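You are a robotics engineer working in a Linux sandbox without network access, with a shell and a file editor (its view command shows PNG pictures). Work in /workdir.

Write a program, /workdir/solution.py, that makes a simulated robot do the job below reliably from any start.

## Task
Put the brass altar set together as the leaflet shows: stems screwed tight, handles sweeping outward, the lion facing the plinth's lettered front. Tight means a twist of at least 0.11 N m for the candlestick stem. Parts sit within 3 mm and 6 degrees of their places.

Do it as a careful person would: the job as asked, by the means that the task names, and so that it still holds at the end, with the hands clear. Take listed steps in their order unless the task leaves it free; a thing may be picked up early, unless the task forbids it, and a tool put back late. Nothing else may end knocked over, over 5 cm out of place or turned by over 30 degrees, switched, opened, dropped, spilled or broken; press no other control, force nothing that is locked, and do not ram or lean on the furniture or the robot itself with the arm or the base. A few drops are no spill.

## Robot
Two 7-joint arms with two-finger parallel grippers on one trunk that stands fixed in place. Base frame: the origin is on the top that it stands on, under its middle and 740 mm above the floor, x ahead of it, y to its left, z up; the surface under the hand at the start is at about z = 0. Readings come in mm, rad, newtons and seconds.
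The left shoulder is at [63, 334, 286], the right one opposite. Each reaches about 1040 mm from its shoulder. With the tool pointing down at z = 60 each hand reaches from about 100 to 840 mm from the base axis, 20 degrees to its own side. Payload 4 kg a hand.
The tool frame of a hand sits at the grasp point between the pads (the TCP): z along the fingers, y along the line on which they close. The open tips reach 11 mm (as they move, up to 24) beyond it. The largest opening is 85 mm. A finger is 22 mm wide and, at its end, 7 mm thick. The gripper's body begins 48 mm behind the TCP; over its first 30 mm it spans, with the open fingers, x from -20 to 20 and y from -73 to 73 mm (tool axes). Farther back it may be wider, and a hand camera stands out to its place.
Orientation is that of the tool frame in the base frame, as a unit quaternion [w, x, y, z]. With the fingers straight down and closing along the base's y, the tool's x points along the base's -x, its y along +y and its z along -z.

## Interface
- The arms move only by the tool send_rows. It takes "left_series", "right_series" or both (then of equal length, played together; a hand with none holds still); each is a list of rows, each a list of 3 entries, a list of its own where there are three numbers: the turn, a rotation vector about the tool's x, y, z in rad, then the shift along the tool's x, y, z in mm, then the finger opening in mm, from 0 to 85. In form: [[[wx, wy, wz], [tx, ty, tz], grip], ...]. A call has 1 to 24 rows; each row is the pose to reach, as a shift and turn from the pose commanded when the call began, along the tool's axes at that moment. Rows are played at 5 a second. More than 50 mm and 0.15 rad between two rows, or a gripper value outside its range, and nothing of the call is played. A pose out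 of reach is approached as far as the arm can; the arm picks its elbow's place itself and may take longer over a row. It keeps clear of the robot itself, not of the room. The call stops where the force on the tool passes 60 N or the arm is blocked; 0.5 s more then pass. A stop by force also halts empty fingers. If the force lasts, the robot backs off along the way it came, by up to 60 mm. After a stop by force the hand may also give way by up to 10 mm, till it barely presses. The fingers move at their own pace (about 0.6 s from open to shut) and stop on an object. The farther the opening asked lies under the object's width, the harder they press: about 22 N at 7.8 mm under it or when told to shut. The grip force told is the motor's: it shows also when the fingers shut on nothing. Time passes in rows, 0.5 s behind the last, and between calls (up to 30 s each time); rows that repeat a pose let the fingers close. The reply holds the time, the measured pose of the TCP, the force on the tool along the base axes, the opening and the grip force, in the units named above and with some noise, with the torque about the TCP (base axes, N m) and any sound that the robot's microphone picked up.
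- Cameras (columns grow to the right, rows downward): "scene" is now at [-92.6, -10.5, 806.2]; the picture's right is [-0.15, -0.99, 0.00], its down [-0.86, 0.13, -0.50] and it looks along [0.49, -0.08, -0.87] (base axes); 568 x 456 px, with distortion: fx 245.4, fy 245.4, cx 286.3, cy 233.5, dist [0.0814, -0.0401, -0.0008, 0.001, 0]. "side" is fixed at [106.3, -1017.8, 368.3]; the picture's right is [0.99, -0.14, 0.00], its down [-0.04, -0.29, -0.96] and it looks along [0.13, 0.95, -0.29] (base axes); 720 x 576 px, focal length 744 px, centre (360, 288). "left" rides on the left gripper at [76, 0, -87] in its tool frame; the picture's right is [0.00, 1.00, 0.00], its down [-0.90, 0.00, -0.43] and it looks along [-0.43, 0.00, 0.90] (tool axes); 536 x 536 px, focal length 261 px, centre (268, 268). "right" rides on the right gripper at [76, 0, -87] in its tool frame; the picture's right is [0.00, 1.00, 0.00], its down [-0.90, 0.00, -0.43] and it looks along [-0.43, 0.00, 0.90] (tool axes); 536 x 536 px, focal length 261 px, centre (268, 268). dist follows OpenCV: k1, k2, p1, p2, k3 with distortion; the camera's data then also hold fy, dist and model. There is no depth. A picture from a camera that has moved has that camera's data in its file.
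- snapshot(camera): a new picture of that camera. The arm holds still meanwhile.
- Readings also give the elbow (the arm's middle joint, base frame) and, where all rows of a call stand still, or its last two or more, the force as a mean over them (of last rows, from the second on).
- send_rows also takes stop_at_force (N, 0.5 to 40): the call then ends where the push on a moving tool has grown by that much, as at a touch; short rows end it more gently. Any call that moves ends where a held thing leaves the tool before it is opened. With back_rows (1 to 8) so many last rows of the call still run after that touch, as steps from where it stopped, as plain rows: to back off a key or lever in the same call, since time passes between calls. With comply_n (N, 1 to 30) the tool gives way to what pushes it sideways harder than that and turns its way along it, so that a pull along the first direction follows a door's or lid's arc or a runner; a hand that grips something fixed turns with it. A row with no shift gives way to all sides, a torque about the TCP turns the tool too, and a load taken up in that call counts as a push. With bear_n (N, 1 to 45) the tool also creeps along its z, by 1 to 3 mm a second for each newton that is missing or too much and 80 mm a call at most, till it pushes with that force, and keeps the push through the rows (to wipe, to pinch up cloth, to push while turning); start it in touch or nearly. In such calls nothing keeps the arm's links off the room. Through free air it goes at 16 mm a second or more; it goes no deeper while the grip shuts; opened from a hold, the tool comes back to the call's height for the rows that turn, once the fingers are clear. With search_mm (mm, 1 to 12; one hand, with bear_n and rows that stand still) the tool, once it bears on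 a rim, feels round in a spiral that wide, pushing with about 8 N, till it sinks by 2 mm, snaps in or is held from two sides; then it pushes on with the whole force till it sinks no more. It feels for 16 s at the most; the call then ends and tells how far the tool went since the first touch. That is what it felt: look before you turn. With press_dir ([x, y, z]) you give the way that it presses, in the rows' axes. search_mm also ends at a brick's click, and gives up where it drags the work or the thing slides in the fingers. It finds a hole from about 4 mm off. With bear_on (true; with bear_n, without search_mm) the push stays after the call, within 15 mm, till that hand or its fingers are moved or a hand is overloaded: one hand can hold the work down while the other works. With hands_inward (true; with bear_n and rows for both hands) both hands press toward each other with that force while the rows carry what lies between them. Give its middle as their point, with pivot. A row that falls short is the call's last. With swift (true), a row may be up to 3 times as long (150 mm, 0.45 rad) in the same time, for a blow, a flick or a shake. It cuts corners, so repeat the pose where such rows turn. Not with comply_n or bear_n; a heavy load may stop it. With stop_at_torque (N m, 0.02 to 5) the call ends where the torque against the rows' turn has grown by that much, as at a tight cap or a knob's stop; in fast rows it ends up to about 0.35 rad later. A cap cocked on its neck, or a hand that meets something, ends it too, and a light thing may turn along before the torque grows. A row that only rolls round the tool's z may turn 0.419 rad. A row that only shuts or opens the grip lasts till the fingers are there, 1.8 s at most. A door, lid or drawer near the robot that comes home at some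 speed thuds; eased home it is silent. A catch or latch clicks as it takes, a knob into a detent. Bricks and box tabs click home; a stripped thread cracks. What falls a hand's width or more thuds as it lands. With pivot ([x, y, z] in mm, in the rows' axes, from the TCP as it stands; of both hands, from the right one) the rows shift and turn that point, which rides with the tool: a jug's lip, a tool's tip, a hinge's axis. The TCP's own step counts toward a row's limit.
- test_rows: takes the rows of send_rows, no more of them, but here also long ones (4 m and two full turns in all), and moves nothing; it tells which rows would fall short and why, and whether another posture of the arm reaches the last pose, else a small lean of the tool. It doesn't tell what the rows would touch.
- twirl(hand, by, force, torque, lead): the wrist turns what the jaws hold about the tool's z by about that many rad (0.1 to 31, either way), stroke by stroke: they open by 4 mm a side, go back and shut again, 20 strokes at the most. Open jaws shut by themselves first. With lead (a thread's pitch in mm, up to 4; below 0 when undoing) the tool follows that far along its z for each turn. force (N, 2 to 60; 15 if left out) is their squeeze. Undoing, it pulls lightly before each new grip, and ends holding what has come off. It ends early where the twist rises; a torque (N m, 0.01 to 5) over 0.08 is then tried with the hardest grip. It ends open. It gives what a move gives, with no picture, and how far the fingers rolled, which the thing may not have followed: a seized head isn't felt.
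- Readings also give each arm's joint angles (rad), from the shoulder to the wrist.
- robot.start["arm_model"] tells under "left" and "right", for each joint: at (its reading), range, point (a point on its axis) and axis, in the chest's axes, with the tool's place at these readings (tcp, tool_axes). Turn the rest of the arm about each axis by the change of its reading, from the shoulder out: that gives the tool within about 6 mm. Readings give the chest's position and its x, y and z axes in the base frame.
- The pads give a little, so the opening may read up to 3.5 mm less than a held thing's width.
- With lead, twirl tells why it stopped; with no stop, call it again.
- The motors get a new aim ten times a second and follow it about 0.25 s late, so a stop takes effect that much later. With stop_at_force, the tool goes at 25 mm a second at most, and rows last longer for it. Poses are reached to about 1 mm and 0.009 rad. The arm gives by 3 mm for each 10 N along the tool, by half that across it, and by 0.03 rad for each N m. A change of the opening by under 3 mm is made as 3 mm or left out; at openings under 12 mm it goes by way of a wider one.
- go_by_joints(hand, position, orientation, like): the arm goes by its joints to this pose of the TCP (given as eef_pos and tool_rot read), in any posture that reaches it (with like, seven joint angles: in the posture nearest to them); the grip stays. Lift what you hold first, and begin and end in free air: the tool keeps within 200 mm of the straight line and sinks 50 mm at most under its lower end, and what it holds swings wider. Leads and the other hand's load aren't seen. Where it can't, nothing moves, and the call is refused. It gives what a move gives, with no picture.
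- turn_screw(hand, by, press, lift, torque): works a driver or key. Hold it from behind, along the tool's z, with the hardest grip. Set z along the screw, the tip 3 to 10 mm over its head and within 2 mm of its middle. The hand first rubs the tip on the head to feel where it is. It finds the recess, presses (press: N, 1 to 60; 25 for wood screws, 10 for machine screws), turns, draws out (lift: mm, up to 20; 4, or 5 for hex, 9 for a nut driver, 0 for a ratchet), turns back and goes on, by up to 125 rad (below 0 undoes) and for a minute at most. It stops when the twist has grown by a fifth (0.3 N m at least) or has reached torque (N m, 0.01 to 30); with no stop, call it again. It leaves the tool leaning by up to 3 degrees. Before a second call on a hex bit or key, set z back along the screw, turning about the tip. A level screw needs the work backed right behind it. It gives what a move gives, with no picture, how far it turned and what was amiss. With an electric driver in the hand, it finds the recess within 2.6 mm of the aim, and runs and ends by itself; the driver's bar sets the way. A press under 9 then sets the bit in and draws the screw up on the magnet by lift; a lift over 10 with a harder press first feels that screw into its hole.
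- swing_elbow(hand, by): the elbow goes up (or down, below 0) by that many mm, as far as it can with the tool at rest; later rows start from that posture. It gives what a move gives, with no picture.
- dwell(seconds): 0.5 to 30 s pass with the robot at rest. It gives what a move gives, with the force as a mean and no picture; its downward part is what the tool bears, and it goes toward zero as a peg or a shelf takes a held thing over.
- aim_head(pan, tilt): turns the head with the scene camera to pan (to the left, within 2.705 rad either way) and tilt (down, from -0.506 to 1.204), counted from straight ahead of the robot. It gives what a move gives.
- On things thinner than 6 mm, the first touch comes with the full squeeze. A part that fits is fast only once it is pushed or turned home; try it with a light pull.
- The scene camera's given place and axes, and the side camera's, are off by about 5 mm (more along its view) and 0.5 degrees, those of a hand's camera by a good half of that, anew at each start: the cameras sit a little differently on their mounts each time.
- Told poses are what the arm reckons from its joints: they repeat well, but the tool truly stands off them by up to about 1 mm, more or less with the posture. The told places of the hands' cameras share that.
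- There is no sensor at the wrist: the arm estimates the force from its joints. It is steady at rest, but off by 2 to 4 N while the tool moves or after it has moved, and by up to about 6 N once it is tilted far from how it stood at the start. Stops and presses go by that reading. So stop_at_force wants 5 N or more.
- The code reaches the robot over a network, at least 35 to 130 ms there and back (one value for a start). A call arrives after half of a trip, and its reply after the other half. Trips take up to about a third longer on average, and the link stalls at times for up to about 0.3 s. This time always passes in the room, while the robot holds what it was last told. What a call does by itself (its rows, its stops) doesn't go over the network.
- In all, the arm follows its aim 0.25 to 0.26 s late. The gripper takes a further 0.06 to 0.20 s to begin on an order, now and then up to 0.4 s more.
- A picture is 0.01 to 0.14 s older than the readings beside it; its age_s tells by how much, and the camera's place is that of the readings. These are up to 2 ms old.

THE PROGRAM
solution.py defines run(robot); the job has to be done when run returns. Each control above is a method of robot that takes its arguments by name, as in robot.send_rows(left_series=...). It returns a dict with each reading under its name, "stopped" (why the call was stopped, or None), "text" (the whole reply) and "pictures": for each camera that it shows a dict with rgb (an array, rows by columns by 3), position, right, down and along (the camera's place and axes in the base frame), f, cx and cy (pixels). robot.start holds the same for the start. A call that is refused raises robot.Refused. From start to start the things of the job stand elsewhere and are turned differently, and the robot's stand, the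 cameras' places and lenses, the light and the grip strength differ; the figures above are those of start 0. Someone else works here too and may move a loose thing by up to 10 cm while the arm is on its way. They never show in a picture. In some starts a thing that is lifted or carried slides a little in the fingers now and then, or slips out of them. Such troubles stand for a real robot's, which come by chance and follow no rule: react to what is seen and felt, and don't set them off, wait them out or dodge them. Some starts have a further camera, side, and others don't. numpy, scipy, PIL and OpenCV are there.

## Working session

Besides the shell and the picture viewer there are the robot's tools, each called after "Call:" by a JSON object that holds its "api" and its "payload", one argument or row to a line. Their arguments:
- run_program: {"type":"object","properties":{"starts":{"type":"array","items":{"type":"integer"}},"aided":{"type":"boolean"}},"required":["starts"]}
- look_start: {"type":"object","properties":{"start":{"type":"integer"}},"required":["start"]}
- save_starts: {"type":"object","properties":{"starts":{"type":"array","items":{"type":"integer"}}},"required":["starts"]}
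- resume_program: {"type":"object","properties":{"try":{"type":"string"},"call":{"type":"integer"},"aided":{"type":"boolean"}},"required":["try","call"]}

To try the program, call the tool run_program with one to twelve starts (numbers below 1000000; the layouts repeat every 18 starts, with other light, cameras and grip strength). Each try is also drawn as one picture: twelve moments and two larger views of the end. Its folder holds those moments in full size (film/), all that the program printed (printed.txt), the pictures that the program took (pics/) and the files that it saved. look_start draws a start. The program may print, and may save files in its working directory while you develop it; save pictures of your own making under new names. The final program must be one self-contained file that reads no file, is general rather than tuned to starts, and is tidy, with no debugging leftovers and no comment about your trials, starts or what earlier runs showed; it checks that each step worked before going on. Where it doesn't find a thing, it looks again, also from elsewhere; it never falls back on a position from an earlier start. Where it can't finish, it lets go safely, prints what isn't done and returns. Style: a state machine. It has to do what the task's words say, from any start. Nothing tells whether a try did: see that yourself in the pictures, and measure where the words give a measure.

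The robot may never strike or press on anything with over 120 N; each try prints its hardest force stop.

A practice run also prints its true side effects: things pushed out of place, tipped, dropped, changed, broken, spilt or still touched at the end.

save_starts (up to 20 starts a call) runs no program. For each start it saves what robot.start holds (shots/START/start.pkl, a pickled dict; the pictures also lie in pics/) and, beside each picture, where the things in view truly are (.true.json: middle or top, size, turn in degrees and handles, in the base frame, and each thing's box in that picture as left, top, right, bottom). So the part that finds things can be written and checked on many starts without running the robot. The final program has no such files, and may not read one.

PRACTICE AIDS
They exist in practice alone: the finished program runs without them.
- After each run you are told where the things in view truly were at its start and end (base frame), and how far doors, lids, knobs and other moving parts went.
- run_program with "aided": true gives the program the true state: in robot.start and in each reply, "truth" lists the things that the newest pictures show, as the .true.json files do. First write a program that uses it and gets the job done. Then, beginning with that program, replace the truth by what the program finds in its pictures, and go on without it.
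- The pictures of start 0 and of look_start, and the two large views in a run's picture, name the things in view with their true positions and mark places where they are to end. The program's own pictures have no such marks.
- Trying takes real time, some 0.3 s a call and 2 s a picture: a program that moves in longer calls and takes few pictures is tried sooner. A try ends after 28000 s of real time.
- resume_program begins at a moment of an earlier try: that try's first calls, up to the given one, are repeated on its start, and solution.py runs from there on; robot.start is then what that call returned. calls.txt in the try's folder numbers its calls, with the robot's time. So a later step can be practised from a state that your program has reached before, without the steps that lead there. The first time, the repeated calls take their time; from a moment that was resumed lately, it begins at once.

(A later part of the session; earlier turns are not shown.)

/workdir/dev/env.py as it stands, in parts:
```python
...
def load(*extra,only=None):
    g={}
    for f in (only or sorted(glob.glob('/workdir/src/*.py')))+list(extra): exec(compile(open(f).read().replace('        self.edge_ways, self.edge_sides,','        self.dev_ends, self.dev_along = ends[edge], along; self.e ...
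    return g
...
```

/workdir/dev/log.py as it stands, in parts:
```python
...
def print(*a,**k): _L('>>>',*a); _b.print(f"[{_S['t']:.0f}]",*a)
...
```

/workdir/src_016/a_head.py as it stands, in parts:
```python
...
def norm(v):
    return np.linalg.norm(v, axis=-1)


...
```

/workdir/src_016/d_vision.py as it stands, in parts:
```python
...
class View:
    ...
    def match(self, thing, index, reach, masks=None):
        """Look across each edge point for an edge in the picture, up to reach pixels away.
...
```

```bash
cd /workdir; cp -r src src_016; ls runs/016_start1 | head; du -sh runs; df -h . | tail -1; sed -n 1,110p runs/016_start1/log.txt | cut -c1-220
```

```text
calls.txt
film
film.png
log.txt
looks.pkl
pics
printed.txt
solution.py
860M	runs
/dev/vda        252G  2.4G   79G   3% /
== survey t=0 call=0 cpu=0
== calibrate t=38 call=15 cpu=1
   mounts [(array([ 1.7, -0.9,  2.5]), array([-0.11, -0.04,  0.15])), (array([-4. , -2.6,  1.2]), array([-0.19,  0.1 , -0.08]))] leaflets [array([585., 480.]), array([ 550., -280.]), array([ 570., -720.])]  | true[-0.2 -
== identify t=104 call=46 cpu=4
   views [1, 2, 3, 4, 5, 6, 7, 8, 9, 10, 11, 12, 13, 14] found [('urn', [369.0, -136.0, 51.0], 0), ('pan', [200.0, 64.0, 6.0], 0), ('stem', [387.0, -275.0, 45.0], 0), ('lid', [262.0, -58.0, 33.0], 0), ('socket', [272.0, 
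== choose t=104 call=46 cpu=18
== approach t=104 call=46 cpu=19 urn right lean 0.00 cost 0.0 at [ 369. -136.   51.] tilt 0 -> seat
   #15 locate urn 0.89 moved [0.01 0.01 0.03] [ 0. -0.  0.] | true[ 0.3 -0.2  0.1] yaw -72.0 (-71) tilt 0 (0)
   #16 locate urn 0.89 moved [ 0.09  0.   -0.16] [ 0.  -0.  -0.1] | true[ 0.2 -0.2  0.2] yaw -72.0 (-72) tilt 0 (0)
   #17 locate urn 0.88 moved [-0.02  0.01 -0.05] [ 0. -0. -0.] | true[ 0.2 -0.2  0.3] yaw -72.0 (-72) tilt 0 (0)
== grasp t=140 call=57 cpu=20
   stop: stopped in row 6 (right hand): the held thing left the tool; the commanded pose is now the measured one False F [0.9 0.  0.4] z 128.7
>>> grasp: the right hand was stopped: stopped in row 6 (right hand): the held thing left the tool; the commanded pose is now the measured one
== recover t=143 call=59 cpu=20
== examine t=149 call=62 cpu=20
== identify t=167 call=73 cpu=20
   views [18, 19, 20] found [('pan', [200.0, 64.0, 6.0], 0), ('stem', [387.0, -275.0, 45.0], 0), ('lid', [262.0, -58.0, 33.0], 0), ('socket', [272.0, 326.0, 16.0], 0), ('socket', [267.0, 237.0, 15.0], 0), ('stem', [273.0
== choose t=167 call=73 cpu=23
== approach t=167 call=73 cpu=23 urn right lean 0.00 cost 0.0 at [ 369. -135.   51.] tilt 0 -> seat
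   #21 locate urn 0.88 moved [0.01 0.05 0.11] [0. 0. 0.] | true[ 0.3 -0.2  0.1] yaw -72.0 (-72) tilt 0 (0)
   #22 locate urn 0.87 moved [-0.07 -0.05  0.16] [ 0. -0.  0.] | true[ 0.4 -0.2 -0. ] yaw -72.0 (-72) tilt 0 (0)
   #23 locate urn 0.87 moved [-0.01 -0.05  0.13] [ 0.  -0.  -0.1] | true[ 0.4 -0.1 -0.1] yaw -72.0 (-72) tilt 0 (0)
== grasp t=189 call=84 cpu=24
   #24 load 0.81 w 49.9 moved [ 0.06  0.5  -0.16] [ 0.2 -0.1  0. ] | true[-0.1 -0.2 -0.3] yaw -72.0 (-72) tilt 0 (0)
== carry t=192 call=87 cpu=24
== align t=197 call=89 cpu=24
   #25 load 0.84 w 49.9 moved [ 0.15  0.07 -0.02] [ 0.  -0.1 -0. ] | true[-0.2 -0.7 -0.4] yaw -90.0 (-90) tilt 0 (0)
   #25 locate plinth 0.97 moved [-0.09  0.29  0.07] [-0. -0. -0.] | true[-0.1 -0.8  1. ] yaw -90.0 (-90) tilt 0 (0)
   #26 load 0.83 w 49.9 moved [ 0.05 -0.02 -0.01] [-0. -0. -0.] | true[-0.6 -0.8 -0.3] yaw -90.0 (-90) tilt 0 (0)
   #26 locate plinth 0.96 moved [ 0.05  0.05 -0.13] [-0. -0.  0.] | true[-0.1 -0.8  1.1] yaw -90.0 (-90) tilt 0 (0)
== insert t=199 call=93 cpu=24
   stop: stopped in row 11 (right hand): the force on the tool changed by as much as was asked; the commanded pose now lies on the row's line, as far along as the tool got False F [ 0.9  1.8 -1.5] z 117.9
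   off home [-0.16 -0.4   0.76] [-0.  -0.   0.1] F [ 0.9  1.8 -1.5] -> release
== release t=203 call=95 cpu=24
== check t=207 call=97 cpu=24
   #28 locate plinth 0.84 moved [-0.03  0.02  0.19] [-0. -0. -0.] | true[-0.1 -0.9  0.9] yaw -90.0 (-90) tilt 0 (0)
   #28 seated urn True home share 0.79
   holds urn True [ 0.14 -0.44  0.11] [ 0.1 -0.1  0.2]  | true[-0.1 -0.3  0.3] yaw -90.0 (-90) tilt 0 (0)
== choose t=211 call=101 cpu=25
== approach t=211 call=101 cpu=25 handle left lean 0.26 cost 0.3 at [ 319. -325.   45.] tilt 0 -> seat
   #29 locate handle 0.46 moved [-0.35 -0.19  0.27] [-0.  -0.   0.1] | true[ 0.   0.4 -0.6] yaw -73.0 (-73) tilt 0 (0)
   #30 locate handle 0.66 moved [-0.09  0.05 -0.11] [-0.  -0.  -0.1] | true[ 0.1  0.3 -0.5] yaw -73.0 (-73) tilt 0 (0)
   #31 locate handle 0.55 moved [0.1  0.03 0.04] [-0.   0.   0.1] | true[ 0.   0.3 -0.5] yaw -73.0 (-73) tilt 0 (0)
== grasp t=240 call=113 cpu=26
   #32 load 0.79 w 12.0 moved [-0.07  0.26 -0.06] [ 0.9  0.2 -0. ] | true[ 0.4  0.3 -0.3] yaw -73.0 (-73) tilt 0 (1)
== carry t=244 call=116 cpu=26
== align t=250 call=119 cpu=26
   #33 load 0.80 w 12.0 moved [-0.03  1.43 -0.06] [ 1.3 -0.   0.2] | true[ 0.3 -0.5 -0.5] yaw -90.0 (-90) tilt 1 (1)
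   #33 locate urn 0.60 moved [ 0.07 -0.59 -0.02] [ 0.  -0.   0.2] | true[-0.2 -0.2  0.4] yaw -90.0 (-90) tilt 0 (0)
   #34 load 0.85 w 12.0 moved [-0.01  0.11  0.06] [0.1 0.  0.1] | true[-0.3 -0.5 -0.5] yaw -90.0 (-90) tilt 2 (0)
   #34 locate urn 0.75 moved [ 0.03  0.22 -0.  ] [-0.1 -0.   0. ] | true[-0.2 -0.5  0.4] yaw -90.0 (-90) tilt 0 (0)
== insert t=253 call=123 cpu=26
   stop: stopped in row 6 (left hand): the force on the tool changed by as much as was asked; the commanded pose now lies on the row's line, as far along as the tool got False F [ 1.5  3.  -1.8] z 144.2
   #35 load 0.84 w 12.0 moved [ 0.    0.85 -0.86] [ 0.5 -0.2  0.4] | true[ 0.4 -1.5  0.7] yaw -90.0 (-90) tilt 3 (0)
   stop: stopped in row 10 (left hand): the force on the tool changed by as much as was asked; the commanded pose now lies on the row's line, as far along as the tool got False F [ 0.5  3.4 -0.5] z 133.7
   off home [-0.57  0.73 -0.39] [ 0.7  0.1 -0. ] F [ 0.5  3.4 -0.5] -> release
== release t=259 call=127 cpu=26
== check t=263 call=129 cpu=26
   #37 locate urn 0.75 moved [ 0.   -0.13 -0.21] [ 0.  -0.  -0.3] | true[-0.2 -0.4  0.7] yaw -90.0 (-90) tilt 0 (0)
   #37 seated handle True home share 0.51
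   holds handle True [-0.64  1.59 -0.8 ] [ 2.3  1.1 -0.7]  | true[ 0.5 -0.7  1.1] yaw -90.0 (-91) tilt 0 (3)
== choose t=267 call=133 cpu=27
== approach t=267 call=133 cpu=27 handle right lean 0.26 cost 0.3 at [ 300. -263.   45.] tilt 0 -> seat
   #38 locate handle 0.64 moved [0.16 0.61 0.01] [-0.   0.  -0.1] | true[-0.  -0.2 -0.4] yaw -73.0 (-73) tilt 0 (0)
   #39 locate handle 0.61 moved [ 0.03 -0.18 -0.27] [ 0. -0. -0.] | true[-0.  -0.  -0.2] yaw -73.0 (-73) tilt 0 (0)
   #40 locate handle 0.62 moved [ 0.03 -0.19 -0.32] [ 0. -0. -0.] | true[-0.   0.2  0.1] yaw -73.0 (-73) tilt 0 (0)
== grasp t=291 call=145 cpu=27
   #41 load 0.83 w 12.0 moved [ 0.41 -0.55 -1.06] [-0.2 -1.1  0.1] | true[-0.3  1.3  0.7] yaw -73.0 (-73) tilt 0 (1)
== carry t=294 call=148 cpu=27
== align t=306 call=152 cpu=28
   #42 load 0.80 w 12.0 moved [ 0.18 -0.01  0.01] [-0.  -0.2  0.2] | true[-0.5 -1.4  1.2] yaw 90.0 (90) tilt 1 (0)
   #42 locate urn 0.82 moved [ 0.04 -0.69  0.45] [-0.1 -0.1 -0.1] | true[-0.2  0.1  0.2] yaw -90.0 (-90) tilt 0 (0)
   #43 load 0.83 w 12.0 moved [ 0.06  0.01 -0.03] [-0.  -0.1  0.1] | true[-0.4 -1.6  0.2] yaw 90.0 (90) tilt 1 (0)
   #43 locate urn 0.77 moved [ 0.12 -0.04  0.23] [ 0.  -0.   0.1] | true[-0.3  0.2 -0.1] yaw -90.0 (-90) tilt 0 (0)
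== insert t=309 call=156 cpu=28
   off home [-0.06  0.5  -1.44] [ 0.2 -0.1  0.2] F [-0.1  1.8  3.1] -> release
== release t=313 call=158 cpu=28
== check t=317 call=160 cpu=28
   #45 locate urn 0.72 moved [-0.57  0.23 -0.48] [0.1 0.1 0.1] | true[0.2 0.  0.4] yaw -91.0 (-90) tilt 0 (0)
   #45 seated handle True home share 0.54
   holds handle True [-0.31 -1.02 -1.2 ] [-2.   0.7 -0.1]  | true[ 1.1 -1.   1.1] yaw 90.0 (90) tilt 0 (2)
== choose t=321 call=164 cpu=29
== approach t=321 call=164 cpu=30 lid left lean 0.00 cost 0.0 at [262. -58.  33.] tilt 0 -> seat
   #46 locate lid 0.83 moved [ 0.08  0.33 -0.94] [-0. -0. -0.] | true[ 0.4 -0.2  0.4] yaw -178.0 (-178) tilt 0 (0)
   #47 locate lid 0.84 moved [ 0.08 -0.1   0.15] [-0.  -0.   0.3] | true[ 0.3 -0.1  0.2] yaw -178.0 (-178) tilt 0 (0)
   #48 locate lid 0.82 moved [-0.13 -0.12  0.3 ] [-0. -0.  0.] | true[ 0.5  0.1 -0.1] yaw -178.0 (-178) tilt 0 (0)
== grasp t=350 call=176 cpu=31
   #49 load 0.76 w 16.8 moved [0.03 0.07 0.14] [ 0.1 -0.1  0.1] | true[-0.2 -0.7 -0.5] yaw -178.0 (-178) tilt 0 (0)
== carry t=354 call=179 cpu=31
== align t=359 call=181 cpu=31
   #50 load 0.75 w 16.8 moved [0.5  0.04 0.04] [ 0.1 -0.6  0.1] | true[ 0.3  0.2 -1. ] yaw -90.0 (-90) tilt 0 (1)
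   #50 locate urn 0.58 moved [-0.16  0.16 -0.  ] [ 0.   0.1 -0.1] | true[ 0.2 -0.1  0.4] yaw -91.0 (-90) tilt 0 (0)
   #51 load 0.69 w 16.8 moved [0.01 0.03 0.06] [0.2 0.1 0.1] | true[-0.1  0.7 -0.3] yaw -90.0 (-90) tilt 1 (0)
   #51 locate urn 0.55 moved [ 0.16 -0.27 -0.08] [-0.   0.1 -0.2] | true[-0.   0.1  0.5] yaw -91.0 (-90) tilt 0 (0)
== insert t=362 call=185 cpu=32
   stop: stopped in row 10 (left hand): the force on the tool changed by as much as was asked; the commanded pose now lies on the row's line, as far along as the tool got False F [-2.4  0.4 -0.1] z 160.5
   off home [ 0.25 -0.25 -0.68] [ 0.  -0.1 -0.1] F [-2.4  0.4 -0.1] -> release
== release t=367 call=187 cpu=32
== check t=370 call=189 cpu=32
   #53 locate urn 0.56 moved [ 0.07  0.27 -0.22] [ 0.1 -0.1 -0.1] | true[-0.  -0.1  0.7] yaw -91.0 (-91) tilt 0 (0)
   #53 seated lid True home share 0.67
   holds lid True [ 0.19 -0.19 -0.04] [ 0.  -0.1 -0.1]  | true[ 0.6  0.3 -0.9] yaw -91.0 (-91) tilt 0 (0)
== choose t=374 call=193 cpu=33
== approach t=374 call=193 cpu=41 stem right lean 0.00 cost 0.0 at [ 387. -275.   45.] tilt 0 -> seat
   #54 locate stem 0.83 moved [0.05 0.03 0.24] [-0.  0. -0.] | true[-0.8 -0.3  0.1] yaw -67.0 (-0) tilt 0 (0)
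   #55 locate stem 0.83 moved [ 0.04  0.11 -0.14] [-0.  0.  0.] | true[-0.8 -0.4  0.2] yaw -67.0 (-0) tilt 0 (0)
   #56 locate stem 0.84 moved [-0.12 -0.07 -0.2 ] [-0.  0.  0.] | true[-0.7 -0.3  0.4] yaw -67.0 (0) tilt 0 (0)
== grasp t=406 call=205 cpu=41
   #57 load 0.84 w 21.6 moved [-0.27 -0.05 -0.21] [-0.3  0.4  0. ] | true[-0.6 -0.7  0.5] yaw -67.0 (0) tilt 0 (0)
== carry t=409 call=208 cpu=41
```

View /workdir/runs/016_start9/film.png

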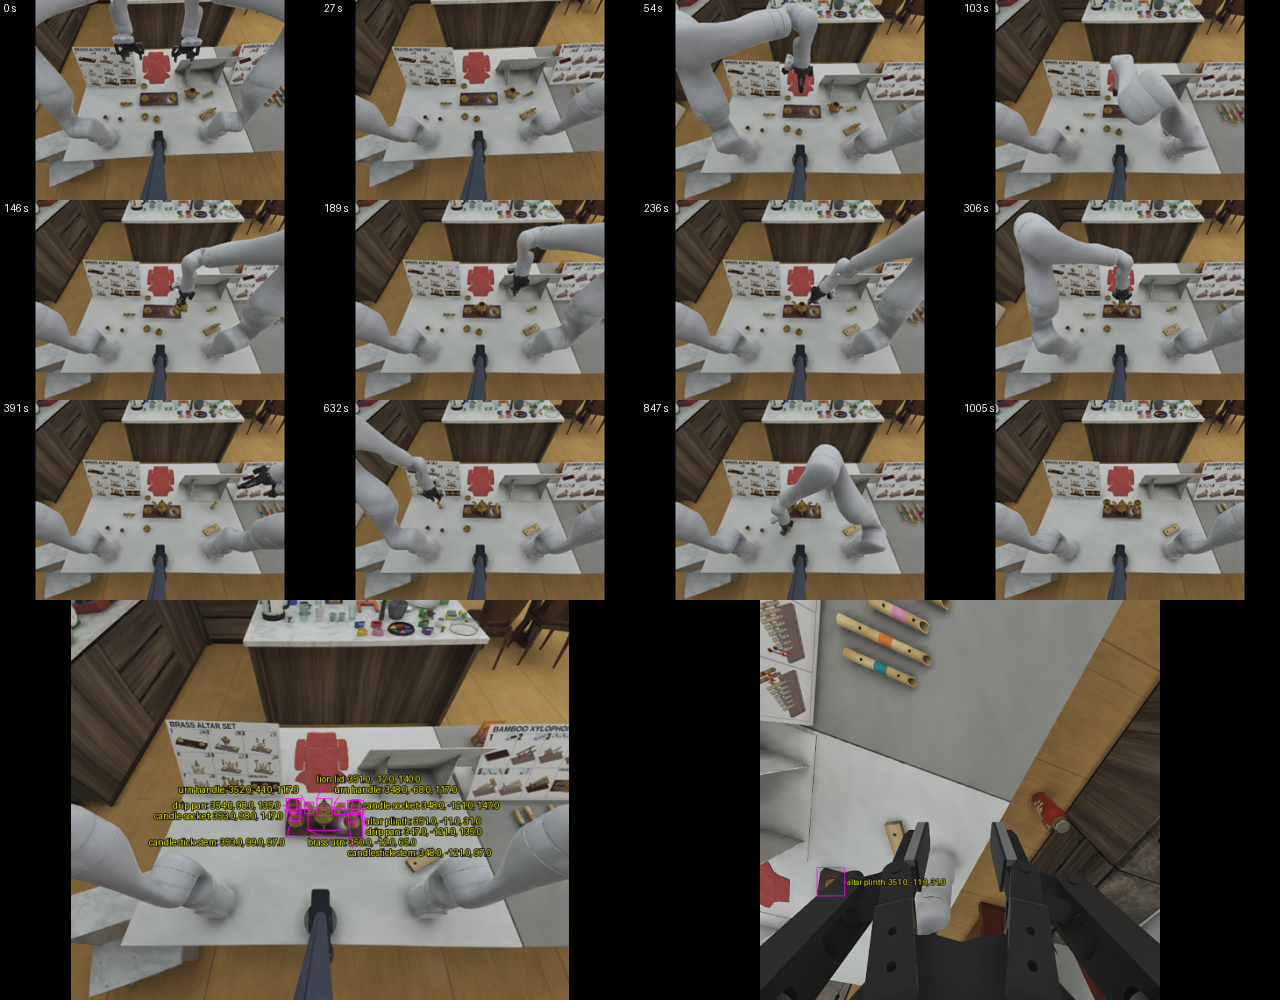

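```bash
cd /workdir
cat > dev/stats.py <<'E'
import sys,glob,re,collections,numpy as np
S=collections.defaultdict(list); H=collections.defaultdict(list); O=collections.defaultdict(list); E=collections.defaultdict(list)
def vec(s): return np.array(s.split(),float)
for run in sys.argv[1:]:
  for f in sorted(glob.glob(f'/workdir/runs/{run}*/log.txt')):
    st='';kind='';name=f.split('/')[3]
    for l in open(f):
        if l.startswith('=='):
            st=l.split()[1]
            if st=='approach': kind=l.split()[5]
        m=re.match(r'\s+#(\d+) locate (\w+) ([-\d.]+)',l)
        if m: S[st,'locate',m[2]].append((float(m[3]),name,m[1]))
        m=re.match(r'\s+#(\d+) load ([-\d.]+)',l)
        if m:
            S['any','load',kind].append((float(m[2]),name,m[1]))
        m=re.match(r'\s+#(\d+) seated (\w+) (\w+) home share ([\d.]+)',l)
        if m: S[st,'seated',m[2]].append((float(m[4]),name,m[1]+m[3][0]))
        m=re.match(r'\s+holds (\w+) (\w+) \[(.*?)\] \[(.*?)\]',l)
        if m: H[st,m[1]].append((np.linalg.norm(vec(m[3])),np.linalg.norm(vec(m[4])[:2 if m[1] in('stem','pan','socket') else 3]),m[2]))
        m=re.match(r'\s+off home \[(.*?)\].*-> (\w+)',l)
        if m: O[kind].append(vec(m[1]))
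for k in sorted(S):
    v=sorted(S[k]); print(*k,'n',len(v),'median %.2f'%v[len(v)//2][0],'lowest',' '.join('%.2f(%s#%s)'%(a,b.replace('_start',':'),c) for a,b,c in v[:3]))
for k in sorted(H): print('holds',*k,'n',len(H[k]),'max off %.1f ang %.1f'%(max(h[0] for h in H[k]),max(h[1] for h in H[k])),'false',sum(h[2]=='False' for h in H[k]))
for k in O: a=np.array(O[k]); print('off home',k,'n',len(a),'xy max %.1f'%np.linalg.norm(a[:,:2],axis=1).max(),'z',np.sort(a[:,2]).round(1)[[0,len(a)//2,-1]])
E
python3 -m dev.stats 016; grep -n -A12 "== insert t=2[4-5]" runs/016_start9/log.txt | cut -c1-330 | head -30;  grep -B14 -A3 "SEARCH" runs/016_start15/log.txt | cut -c1-250
```

```text
align locate pan n 12 median 0.91 lowest 0.88(016:1#106) 0.89(016:1#99) 0.89(016:9#102)
align locate plinth n 18 median 0.75 lowest 0.57(016:1#75) 0.59(016:9#78) 0.62(016:1#74)
align locate stem n 12 median 0.85 lowest 0.71(016:9#86) 0.75(016:1#83) 0.75(016:9#85)
align locate urn n 20 median 0.77 lowest 0.55(016:1#51) 0.58(016:1#50) 0.60(016:1#33)
any load handle n 25 median 0.81 lowest 0.74(016:9#35) 0.74(016:9#36) 0.76(016:15#35)
any load lid n 9 median 0.71 lowest 0.69(016:1#51) 0.70(016:9#44) 0.70(016:9#45)
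any load pan n 18 median 0.83 lowest 0.75(016:1#81) 0.76(016:15#80) 0.80(016:1#82)
any load socket n 18 median 0.78 lowest 0.73(016:9#110) 0.74(016:9#108) 0.75(016:9#109)
any load stem n 24 median 0.82 lowest 0.70(016:9#76) 0.74(016:9#78) 0.75(016:1#65)
any load urn n 9 median 0.82 lowest 0.80(016:9#18) 0.81(016:1#24) 0.81(016:15#18)
approach locate handle n 18 median 0.64 lowest 0.42(016:9#23) 0.46(016:1#29) 0.52(016:9#31)
approach locate lid n 9 median 0.83 lowest 0.78(016:15#45) 0.82(016:1#48) 0.82(016:9#43)
approach locate pan n 18 median 0.92 lowest 0.80(016:9#81) 0.81(016:1#78) 0.85(016:1#79)
approach locate socket n 18 median 0.85 lowest 0.77(016:9#105) 0.79(016:1#94) 0.79(016:15#85)
approach locate stem n 27 median 0.83 lowest 0.73(016:1#70) 0.73(016:9#73) 0.74(016:9#75)
approach locate urn n 12 median 0.88 lowest 0.85(016:9#17) 0.86(016:15#17) 0.86(016:9#16)
check locate pan n 6 median 0.93 lowest 0.89(016:1#101) 0.92(016:9#112) 0.93(016:15#98)
check locate plinth n 9 median 0.71 lowest 0.63(016:9#80) 0.68(016:1#77) 0.70(016:15#58)
check locate stem n 6 median 0.82 lowest 0.66(016:9#88) 0.77(016:15#74) 0.78(016:1#85)
check locate urn n 9 median 0.74 lowest 0.56(016:1#53) 0.56(016:9#48) 0.67(016:15#50)
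check seated handle n 6 median 0.58 lowest 0.47(016:9#30T) 0.51(016:1#37T) 0.54(016:1#45T)
check seated lid n 3 median 0.67 lowest 0.66(016:9#48T) 0.67(016:1#53T) 0.82(016:15#50T)
check seated pan n 6 median 0.92 lowest 0.80(016:9#88T) 0.84(016:15#74T) 0.90(016:1#85T)
check seated socket n 6 median 0.88 lowest 0.80(016:9#112T) 0.83(016:9#104T) 0.87(016:1#109T)
check seated stem n 6 median 0.81 lowest 0.68(016:15#66T) 0.73(016:9#80T) 0.75(016:1#77T)
check seated urn n 3 median 0.79 lowest 0.78(016:9#22T) 0.79(016:1#28T) 0.83(016:15#22T)
inspect locate plinth n 3 median 0.75 lowest 0.73(016:15#101) 0.75(016:9#115) 0.78(016:1#112)
inspect seated handle n 6 median 0.71 lowest 0.49(016:15#101T) 0.55(016:9#115T) 0.67(016:1#112T)
inspect seated lid n 3 median 0.77 lowest 0.71(016:9#115T) 0.77(016:1#112T) 0.77(016:15#101T)
inspect seated pan n 6 median 0.90 lowest 0.87(016:1#112T) 0.90(016:15#101T) 0.90(016:15#101T)
inspect seated socket n 6 median 0.85 lowest 0.75(016:9#115T) 0.78(016:9#115T) 0.84(016:15#101T)
inspect seated stem n 6 median 0.90 lowest 0.87(016:1#112T) 0.87(016:9#115T) 0.90(016:1#112T)
inspect seated urn n 3 median 0.75 lowest 0.72(016:15#101T) 0.75(016:9#115T) 0.76(016:1#112T)
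holds check handle n 6 max off 1.9 ang 2.6 false 0
holds check lid n 3 max off 0.6 ang 0.1 false 0
holds check pan n 6 max off 0.9 ang 0.1 false 0
holds check socket n 6 max off 0.4 ang 0.1 false 0
holds check stem n 6 max off 1.9 ang 0.2 false 0
holds check urn n 3 max off 0.5 ang 0.3 false 0
holds inspect handle n 6 max off 2.4 ang 1.6 false 0
holds inspect lid n 3 max off 1.0 ang 0.2 false 0
holds inspect pan n 6 max off 0.5 ang 0.1 false 0
holds inspect socket n 6 max off 0.7 ang 0.1 false 0
holds inspect stem n 6 max off 0.4 ang 0.1 false 0
holds inspect urn n 3 max off 0.5 ang 0.3 false 0
off home urn n 3 xy max 0.5 z [0.8 0.9 1.1]
off home handle n 7 xy max 5.0 z [-1.4 -0.5 27.1]
off home lid n 3 xy max 0.5 z [-0.7 -0.1  0.5]
off home stem n 6 xy max 0.8 z [3.7 4.4 4.5]
off home pan n 6 xy max 0.7 z [-0.1  0.5  1.1]
off home socket n 6 xy max 1.0 z [-0.8  0.   0.8]
   #33 locate handle 0.78 moved [-0.19 -0.4   0.28] [-0.  -0.  -0.1] | true[-0.2 -0.  -1.1] yaw -105.0 (-105) tilt 0 (0)
== grasp t=248 call=116 cpu=25
   #34 load 0.83 w 12.0 moved [-0.35 -1.3   0.19] [-1.2  0.4 -0.3] | true[ 0.3  0.4 -1.2] yaw -105.0 (-106) tilt 0 (1)
== carry t=252 call=119 cpu=26
== align t=256 call=121 cpu=26
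   #35 load 0.76 w 12.0 moved [-0.   -0.12 -0.  ] [-0.5 -0.   0. ] | true[ 0.2 -0.2 -1.5] yaw -90.0 (-90) tilt 1 (0)
   #35 locate urn 0.75 moved [-0.14  1.41 -0.81] [ 0.  -0.   0.2] | true[ 0.1 -0.6 -0.6] yaw -90.0 (-90) tilt 0 (0)
   #36 load 0.76 w 12.0 moved [ 0.01  0.01 -0.09] [ 0.1  0.  -0. ] | true[-0.2  0.8 -1.1] yaw -89.0 (-90) tilt 1 (0)
   #36 locate urn 0.85 moved [ 0.06 -0.06  0.46] [0. 0. 0.] | true[ 0.  -0.5 -1.1] yaw -90.0 (-90) tilt 0 (0)
== insert t=259 call=125 cpu=26
   stop: stopped in row 6 (left hand): the force on the tool changed by as much as was asked; the commanded pose now lies on the row's line, as far along as the tool got False F [1.2 1.8 1.3] z 144.8
   #37 load 0.76 w 12.0 moved [-0.  -0.   0.1] [-0.1  0.   0.1] | true[ 0.2  0.5 -1.5] yaw -89.0 (-90) tilt 1 (0)
   stop: stopped in row 4 (left hand): the force on the tool changed by as much as was asked; the commanded pose now lies on the row's line, as far along as the tool got False F [1.  2.3 1.4] z 144.8
   #38 load 0.82 w 12.0 moved [0.04 1.57 0.03] [ 2.  -0.1  0.1] | true[ 0.2 -0.2 -1.2] yaw -89.0 (-90) tilt 1 (2)
   SEARCH time: 280.9
left_eef_pos: [360.6, 152.3, 143.9]
left_tool_rot: [-0.082, -0.7, 0.705, -0.081]
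left_force: [0.0, 1.3, 7.7]
```

```bash
cd /workdir; grep -n "handle" runs/016_start9/log.txt | cut -c1-200 | head -32; grep -A8 SEARCH runs/016_start9/log.txt | cut -c1-200; python3 -m dev.looks 016_start9 23 24 25 26 27 28 29 30 -p 25
```

```text
5:   views [1, 2, 3, 4, 5, 6, 7, 8, 9, 10, 11, 12, 13, 14] found [('urn', [360.0, -263.0, 51.0], 0), ('pan', [485.0, 112.0, 6.0], 0), ('lid', [181.0, 11.0, 32.0], 0), ('socket', [191.0, 273.0, 15.0], 
28:== approach t=163 call=75 cpu=23 handle right lean 0.26 cost 0.8 at [ 216. -397.   46.] tilt 0 -> seat
29:   #23 locate handle 0.42 moved [ 0.03  0.2  -0.4 ] [-0.   0.   0.1] | true[-0.2  0.  -0.5] yaw -63.0 (-63) tilt 0 (0)
30:   #24 locate handle 0.57 moved [ 0.02 -0.07 -0.51] [-0.   0.  -0.1] | true[-0.3  0.1 -0. ] yaw -63.0 (-63) tilt 0 (0)
31:   #25 locate handle 0.64 moved [ 0.11  0.04 -0.36] [0.  0.1 0.1] | true[-0.4  0.1  0.3] yaw -63.0 (-63) tilt 0 (0)
46:   #30 seated handle True home share 0.47
47:   holds handle True [-0.16 -0.57 -1.44] [-0.7 -0.1 -1.3]  | true[0.3 0.7 1.6] yaw 88.0 (87) tilt 0 (1)
49:== approach t=207 call=104 cpu=25 handle right lean 0.52 cost 0.8 at [ 186. -339.   45.] tilt 0 -> seat
50:   #31 locate handle 0.52 moved [ 0.06 -0.18  0.42] [ 0.  -0.  -0.1] | true[ 0.6  0.1 -0.3] yaw -63.0 (-63) tilt 0 (0)
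51:   #32 locate handle 0.54 moved [ 0.15  0.29 -0.13] [ 0.  0. -0.] | true[ 0.4 -0.2 -0.1] yaw -63.0 (-63) tilt 0 (0)
52:   #33 locate handle 0.54 moved [-0.09  0.05 -0.05] [ 0. -0. -0.] | true[ 0.6 -0.2 -0.1] yaw -63.0 (-63) tilt 0 (0)
82:   #40 seated handle True home share 0.58
83:   holds handle True [-0.71  0.16 -0.18] [1.4 0.3 1. ]  | true[-0.3 -0.2  0.4] yaw -93.0 (-91) tilt 0 (1)
274:   #115 seated handle True home share 0.55
275:   holds handle True [-0.87 -0.26 -1.15] [ 0.2 -0.   0.2]  | true[-0.3  0.6  1.3] yaw -93.0 (-91) tilt 0 (0)
276:   #115 seated handle True home share 0.71
277:   holds handle True [-0.85 -1.17 -1.08] [-0.8  1.   0.4]  | true[0.3 0.7 1.3] yaw 88.0 (89) tilt 0 (1)
   SEARCH time: 259.0
left_eef_pos: [130.2, 700.1, 400.0]
left_tool_rot: [0.0, 0.825, 0.566, 0.002]
left_force: [1.2, -0.3, -0.3]
left_mean force: [1.23, -0.31, -0.29]
left_torque: [0.03, 0.24, -0.03]
left_gripper_width: 85.1
left_grip_force: 0.1
left_joint angles: [-1.367, 0.145, 0.028, 1.403, -0.005, 1.59, 0.19]
```

View /workdir/v/a.png

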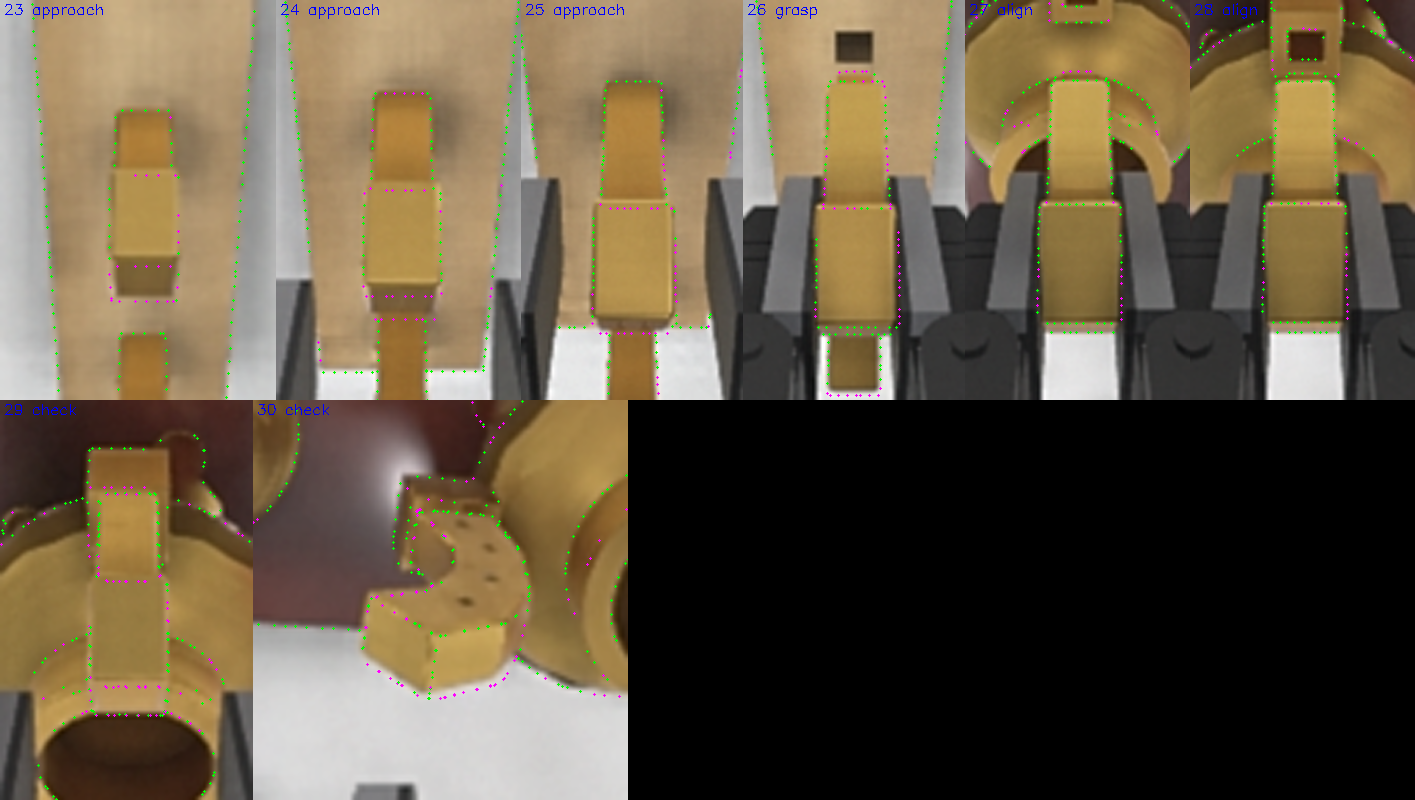

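```bash
cd /workdir; python3 - <<'E'
import json,glob,collections
D=collections.defaultdict(set)
for s in range(18):
    for f in glob.glob(f'shots/{s}/pics/*.true.json'):
        for t in json.load(open(f))['things']:
            if t['name'] in('urn handle','handle stand','brass urn','lion lid'): D[t['name']].add(tuple(t['size']))
print(dict(D)); print(t)
E
cat dev/fit2.py dev/shapes1.py; python3 -m dev.looks 016_start15 31 32 33 34 35 36 37 40 -p 25
```

```text
{'brass urn': {(118.0, 84.0, 102.0)}, 'urn handle': {(34.0, 12.0, 72.0)}, 'lion lid': {(53.0, 53.0, 63.0)}, 'handle stand': {(120.0, 45.0, 20.0)}}
{'name': 'red gift box left lid wing', 'centre': [595.0, 105.0, 2.0], 'handles': [[582.0, 88.0, 2.0]], 'moves': 'turns', 'axis': [-1.0, 0.0, 0.0], 'pivot': [597.0, 123.0, 2.0], 'now': 0.0, 'shut_open': [90.0, 0.0], 'box': [48, 274, 83, 312]}
from dev.looks import *
B=load('/workdir/dev/shapes1.py'); P=B['P']; build=B['build']
def shapefit(kind,obs,p,fixed=(),iters=14,sig=1.0,box=260):
    # obs: (view, thing, others)
    p=np.array(p,float);p0=p.copy(); n=len(p)
    sp=np.full(n,sig); sp[list(fixed)]=1e-3
    sh=Shape(*build(kind,p))
    for v,t,o in obs:
        t.shape=sh; fit(t,[v],(0.003,0.003,0.02,2,2,0.5),(5,3,2,2),[x for x in o if t not in x.bases])
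    moved=np.zeros((len(obs),6)); S=np.array([0.004,0.004,0.02,2,2,0.5])
    for it in range(iters):
        reach=3 if it<4 else 2 if it<8 else 1.5
        sh=Shape(*build(kind,p),spacing=0.8)
        dV=np.array([np.vstack([s.points for s in build(kind,p+1e-3*np.eye(n)[k])])-sh.points for k in range(n)])/1e-3
        N=n+6*len(obs); H=np.zeros((N,N)); b=np.zeros(N); H[:n,:n]=np.diag(sp**-2.); b[:n]=(p0-p)/sp**2; tot=[]; sharesum=[]
        for j,(v,t,o) in enumerate(obs):
            t.shape=sh; idx=v.edges(t,o,gap=1.5); k=np.arange(n+6*j,n+6*j+6); H[k,k]+=S**-2; b[k]-=moved[j]/S**2
            if len(idx)<10: continue
            X,m,sl,w,_=v.match(t,idx,reach)
            e=sh.dev_ends[idx];a=sh.dev_along[idx][None,:,None]
            dP=dV[:,e[:,0]]*(1-a)+dV[:,e[:,1]]*a
            J=np.zeros((len(idx),N)); J[:,:n]=np.einsum('kij,ij->ik',dP,sl@t.T[:3,:3]); J[:,k]=np.hstack([np.cross(X-t.middle,sl),sl])
            sharesum.append(np.mean((abs(m)<0.8)*np.minimum(1,2*w)))
            w=w/(1+(m/(0.4*reach))**2)**2*0.3
            H+=(J.T*w)@J; b+=(J.T*w)@m
            tot.append(np.sqrt((w*m*m).sum()/w.sum()))
        s=np.linalg.solve(H,b); p+=s[:n]; moved+=s[n:].reshape(-1,6)
        for j,(v,t,o) in enumerate(obs):
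            c=t.middle; d=s[n+6*j:n+6*j+6]; t.T=pose(c+d[3:],d[:3])@pose(-c)@t.T
    print(kind,'rms %.2f'%np.mean(tot),'share %.2f'%np.mean(sharesum),np.array(sharesum)); print(np.round(p,2).tolist()); print(np.round(np.sqrt(np.diag(np.linalg.inv(H))[:n]),2).tolist())
    print('  size',sh.high-sh.low,'z moved',moved[:,5])
    return p,[overlay(g,v,[t],others=o,box=box,s=8) for v,t,o in obs]
def gather(kind,spec):
    obs=[]
    for run,ns in spec:
        L=looks(run)
        for n in ns:
            v,th,part=mk(L[n]); al=[t for t in th if t.kind!='leaflet']+([part] if part and part not in th else [])
            t=part if part is not None and part.kind==kind else next(t for t in th if t.kind==kind)
            obs.append((v,t,[o for o in al if o is not t]))
    return obs
if __name__=='__main__':
    kind=sys.argv[1]
    p,ims=shapefit(kind,gather(kind,B['SPEC'][kind]),P[kind],B['FIX'][kind],box=int(sys.argv[2]) if len(sys.argv)>2 else 260)
    tile(ims,'v/a.png',1640)
P=dict(
 socket=[10.3,3.4,9,6.8,11.3,13.6,11.6,27,13.3,30,31,11.8,9.4,14.7],
 plinth=[150,55,22,110, 32.5,27,24,38,12,48,12,52, 3,59.5,1.9,61, 30,7.6,3.85,0.4],
 handle=[6, 8.6,-7.6, 4.5,20,-9,22.5, 7,34,-6,42, 12,43,0,54, 23.3,49.3,14,62, 4,2.7,-10.5,-8.4],
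)
FIX=dict(socket=(10,),plinth=(0,2),handle=())
SPEC=dict(socket=[('015_start2',[79,80,81,82,83,84,85,86,87,88,89,90,91,92,93,95,96])],
 plinth=[('015_start2',[7,8,9,10,11,12,13,14,51,52,59,60,53,54,61,62]),('015_start1',[7,8,9,10,11,12,13,14])],
 handle=[('015_start2',[23,24,25,26,27,28,29,30,31,32,33,34,35,36,37,38]),('015_start1',[23,24,25,26,27,28,29,30])])
def build(kind,p):
    p=list(p)
    if kind=='socket':
        return [lathe([(4.3,10),(4.3,0),(p[0],0),(p[0],p[1]),(p[2],p[3]),(p[4],p[5]),(p[6],p[7]),(p[8],p[9]),(p[8],p[10]),(p[11],p[10]),(p[12],p[13])])]
    if kind=='plinth':
        S=[block([(p[0],p[1],0),(p[0],p[1],p[2])])]
        for s in (-1,1): S.append(lathe([(p[4],p[2]),(p[4],p[5]),(p[6],p[7]),(p[8],p[9]),(p[10],p[11]),(p[12],p[11]),(p[12],p[13]),(p[14],p[15])],shift(s*p[3])))
        for a in (-90,30,150):
            a=np.radians(a)
            S.append(lathe([(p[17],p[2]-1),(p[17],p[2]+p[19]),(p[18],p[2]+p[19]),(p[18],p[2]+0.05)],shift(p[16]*np.cos(a),p[16]*np.sin(a)),20))
        return S
    if kind=='handle':
        h=p[0]; sec=[(p[1],0,p[2],0)]+[tuple(p[i:i+4]) for i in (3,7,11,15)]
        return [Solid([[(a,-h,b),(c,-h,d),(c,h,d),(a,h,b)] for a,b,c,d in sec]),block([(p[20],p[20],p[21]),(p[19],p[19],p[22]),(p[19],p[19],1)])]
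```

View /workdir/v/a.png

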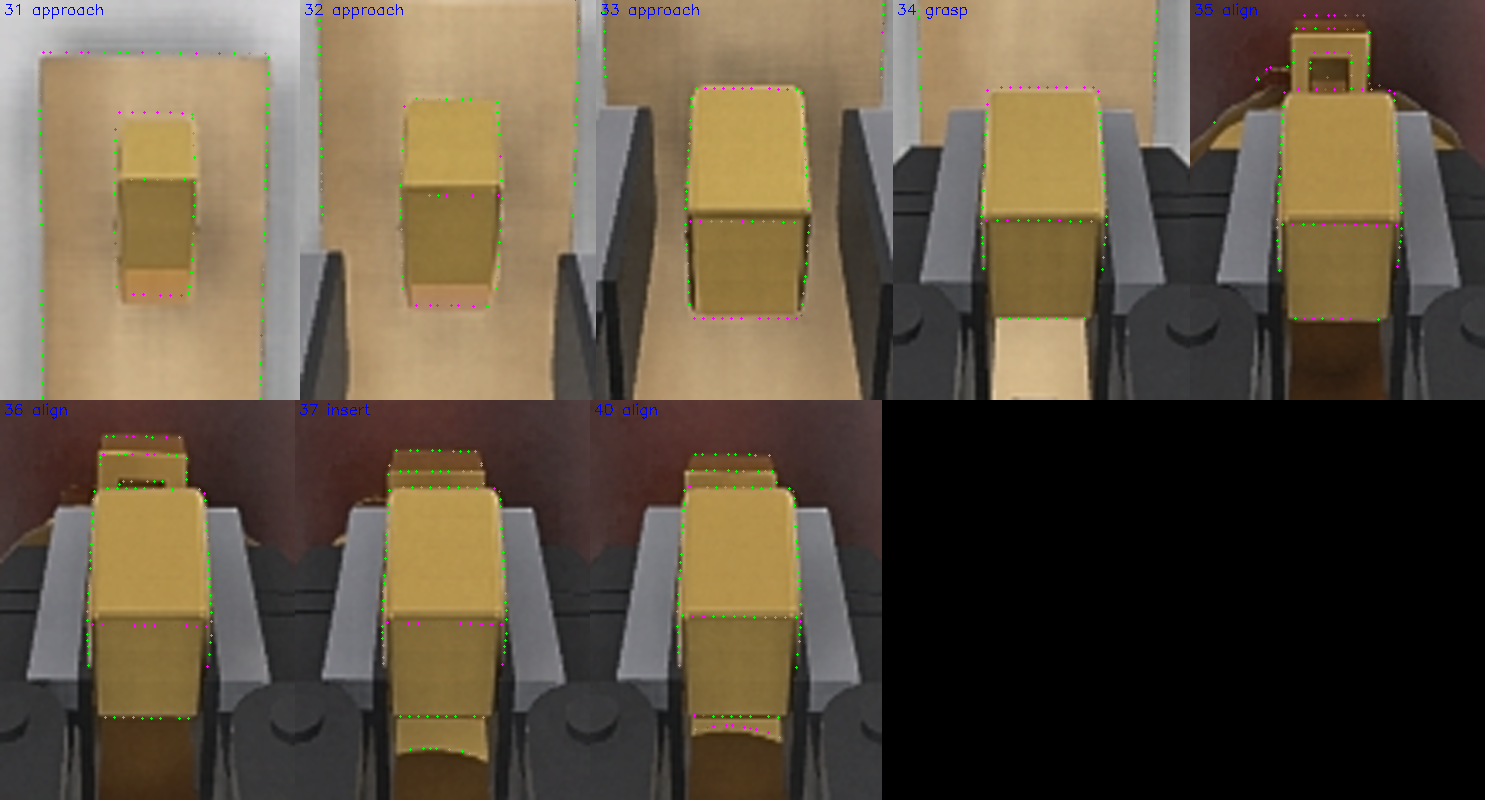

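```bash
cd /workdir; sed -n 50,90p runs/016_start9/log.txt | grep -v "^left_\|^right_" | cut -c1-230; echo; grep -A24 SEARCH runs/016_start15/log.txt | grep -v "^left_\|^right_"| cut -c1-230; grep -n "search" runs/016_start*/calls.txt | cut -c1-600
```

```text
   #31 locate handle 0.52 moved [ 0.06 -0.18  0.42] [ 0.  -0.  -0.1] | true[ 0.6  0.1 -0.3] yaw -63.0 (-63) tilt 0 (0)
   #32 locate handle 0.54 moved [ 0.15  0.29 -0.13] [ 0.  0. -0.] | true[ 0.4 -0.2 -0.1] yaw -63.0 (-63) tilt 0 (0)
   #33 locate handle 0.54 moved [-0.09  0.05 -0.05] [ 0. -0. -0.] | true[ 0.6 -0.2 -0.1] yaw -63.0 (-63) tilt 0 (0)
== grasp t=224 call=115 cpu=25
   #34 load 0.82 w 12.1 moved [-0.17  0.65 -0.13] [1.3 0.6 0.1] | true[ 0.6 -0.   0.8] yaw -63.0 (-63) tilt 0 (1)
== carry t=228 call=118 cpu=25
== align t=233 call=120 cpu=25
   #35 load 0.74 w 12.1 moved [-0.02  0.14  0.02] [ 0.2  0.  -0.1] | true[0.3 0.6 0.6] yaw -92.0 (-92) tilt 1 (0)
   #35 locate urn 0.81 moved [ 0.1   0.45 -0.06] [-0.   0.1 -0.1] | true[-0.   0.   0.8] yaw -92.0 (-92) tilt 0 (0)
   #36 load 0.74 w 12.1 moved [-0.23  0.67  0.16] [0.6 0.2 0.3] | true[ 0.7 -0.3  0.6] yaw -92.0 (-91) tilt 1 (1)
   #36 locate urn 0.78 moved [-0.26  0.05 -0.21] [0.  0.1 0.1] | true[0.1 0.  1.1] yaw -92.0 (-92) tilt 0 (0)
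== insert t=236 call=124 cpu=26
   stop: stopped in row 6 (right hand): the force on the tool changed by as much as was asked; the commanded pose now lies on the row's line, as far along as the tool got False F [0.2 0.4 3. ] z 154.7
   #37 load 0.81 w 12.1 moved [-0.   -0.02 -0.05] [-0.   0.1 -0.1] | true[ 0.1 -0.3  0.7] yaw -92.0 (-91) tilt 2 (1)
   stop: stopped in row 4 (right hand): the force on the tool changed by as much as was asked; the commanded pose now lies on the row's line, as far along as the tool got False F [-0.2 -0.2  2. ] z 154.7
   #38 load 0.84 w 12.1 moved [-0.05 -0.06 -0.06] [-0.1  0.1 -0. ] | true[-0.2  0.5  0.6] yaw -92.0 (-92) tilt 2 (0)
   SEARCH time: 259.0
   off home [-4.86 -1.14 -0.98] [-0.1 -1.2  0.9] F [ 8.2 -4.2  9.3] -> release
== release t=259 call=130 cpu=26
== check t=263 call=132 cpu=26
   #40 locate urn 0.80 moved [-0.45 -0.31  0.19] [-0.1 -0.1 -0.2] | true[-0.3  0.2  0.9] yaw -92.0 (-92) tilt 0 (0)
   #40 seated handle True home share 0.58
   holds handle True [-0.71  0.16 -0.18] [1.4 0.3 1. ]  | true[-0.3 -0.2  0.4] yaw -93.0 (-91) tilt 0 (1)
== choose t=267 call=136 cpu=27
== approach t=267 call=136 cpu=28 lid left lean 0.00 cost 0.0 at [181.  11.  32.] tilt 0 -> seat
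   #41 locate lid 0.85 moved [-0.11  0.06 -0.55] [-0.   0.  -0.1] | true[ 0.8 -0.1  0.4] yaw -110.0 (-110) tilt 0 (0)
   #42 locate lid 0.86 moved [-0.06 -0.06  0.05] [ 0. -0.  0.] | true[ 0.9 -0.   0.4] yaw -110.0 (-110) tilt 0 (0)
   #43 locate lid 0.82 moved [ 0.02 -0.04  0.25] [-0.  -0.   0.1] | true[ 0.8 -0.   0.1] yaw -110.0 (-110) tilt 0 (0)
== grasp t=293 call=148 cpu=29
   #44 load 0.70 w 16.7 moved [ 0.06 -0.23  0.17] [-0.  -0.3 -0.3] | true[ 1.3 -0.5 -0.5] yaw -110.0 (-110) tilt 0 (0)

   SEARCH time: 280.9
   off home [-0.78  0.74 27.1 ] [2.  0.1 0. ] F [ 1.2 -0.2 -0.4] -> align
== align t=282 call=132 cpu=26
   #39 load 0.87 w 12.0 moved [-0.02  1.21 -0.13] [ 1.   0.1 -0.3] | true[ 0.2 -1.2 -1.3] yaw -89.0 (-90) tilt 0 (1)
   #39 locate urn 0.68 moved [ 0.14 -0.28 -0.59] [ 0.   0.  -0.2] | true[-0.1 -0.2 -0.5] yaw -90.0 (-90) tilt 0 (0)
   #40 load 0.91 w 12.0 moved [0.   0.13 0.14] [ 0.1  0.  -0. ] | true[-0.8 -1.8 -1.8] yaw -89.0 (-90) tilt 1 (1)
   #40 locate urn 0.88 moved [0.03 0.21 0.65] [-0.1 -0.   0. ] | true[-0.2 -0.5 -1.1] yaw -90.0 (-90) tilt 0 (0)
== insert t=286 call=136 cpu=27
   stop: stopped in row 11 (left hand): the force on the tool changed by as much as was asked; the commanded pose now lies on the row's line, as far along as the tool got False F [ 0.2 -0.4  1.6] z 133.6
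   off home [-0.18  0.69 -0.53] [ 0.2 -0.2 -0.1] F [ 0.2 -0.4  1.6] -> release
== release t=290 call=138 cpu=27
== check t=294 call=140 cpu=27
   #42 locate urn 0.74 moved [-0.42 -0.13  0.04] [ 0.2 -0.1 -0.1] | true[ 0.4 -1.2 -1.2] yaw -90.0 (-90) tilt 0 (0)
   #42 seated handle True home share 0.70
```

```bash
cd /workdir; python3 -m dev.looks 016_start9 33 34 35 36 37 38 -p 35 -b 480; cp v/a.png v/b.png; python3 -m dev.looks 016_start1 31 32 33 34 35 40 41 43 -p 35 -b 440;  python3 - <<'E'
import cv2,numpy as np
a,b=cv2.imread('/workdir/v/b.png'),cv2.imread('/workdir/v/a.png'); W=max(a.shape[1],b.shape[1])
cv2.imwrite('/workdir/v/a.png',np.vstack([cv2.copyMakeBorder(i,0,0,0,W-i.shape[1],0) for i in (a,b)]))
E
```

```text
(no output)
```

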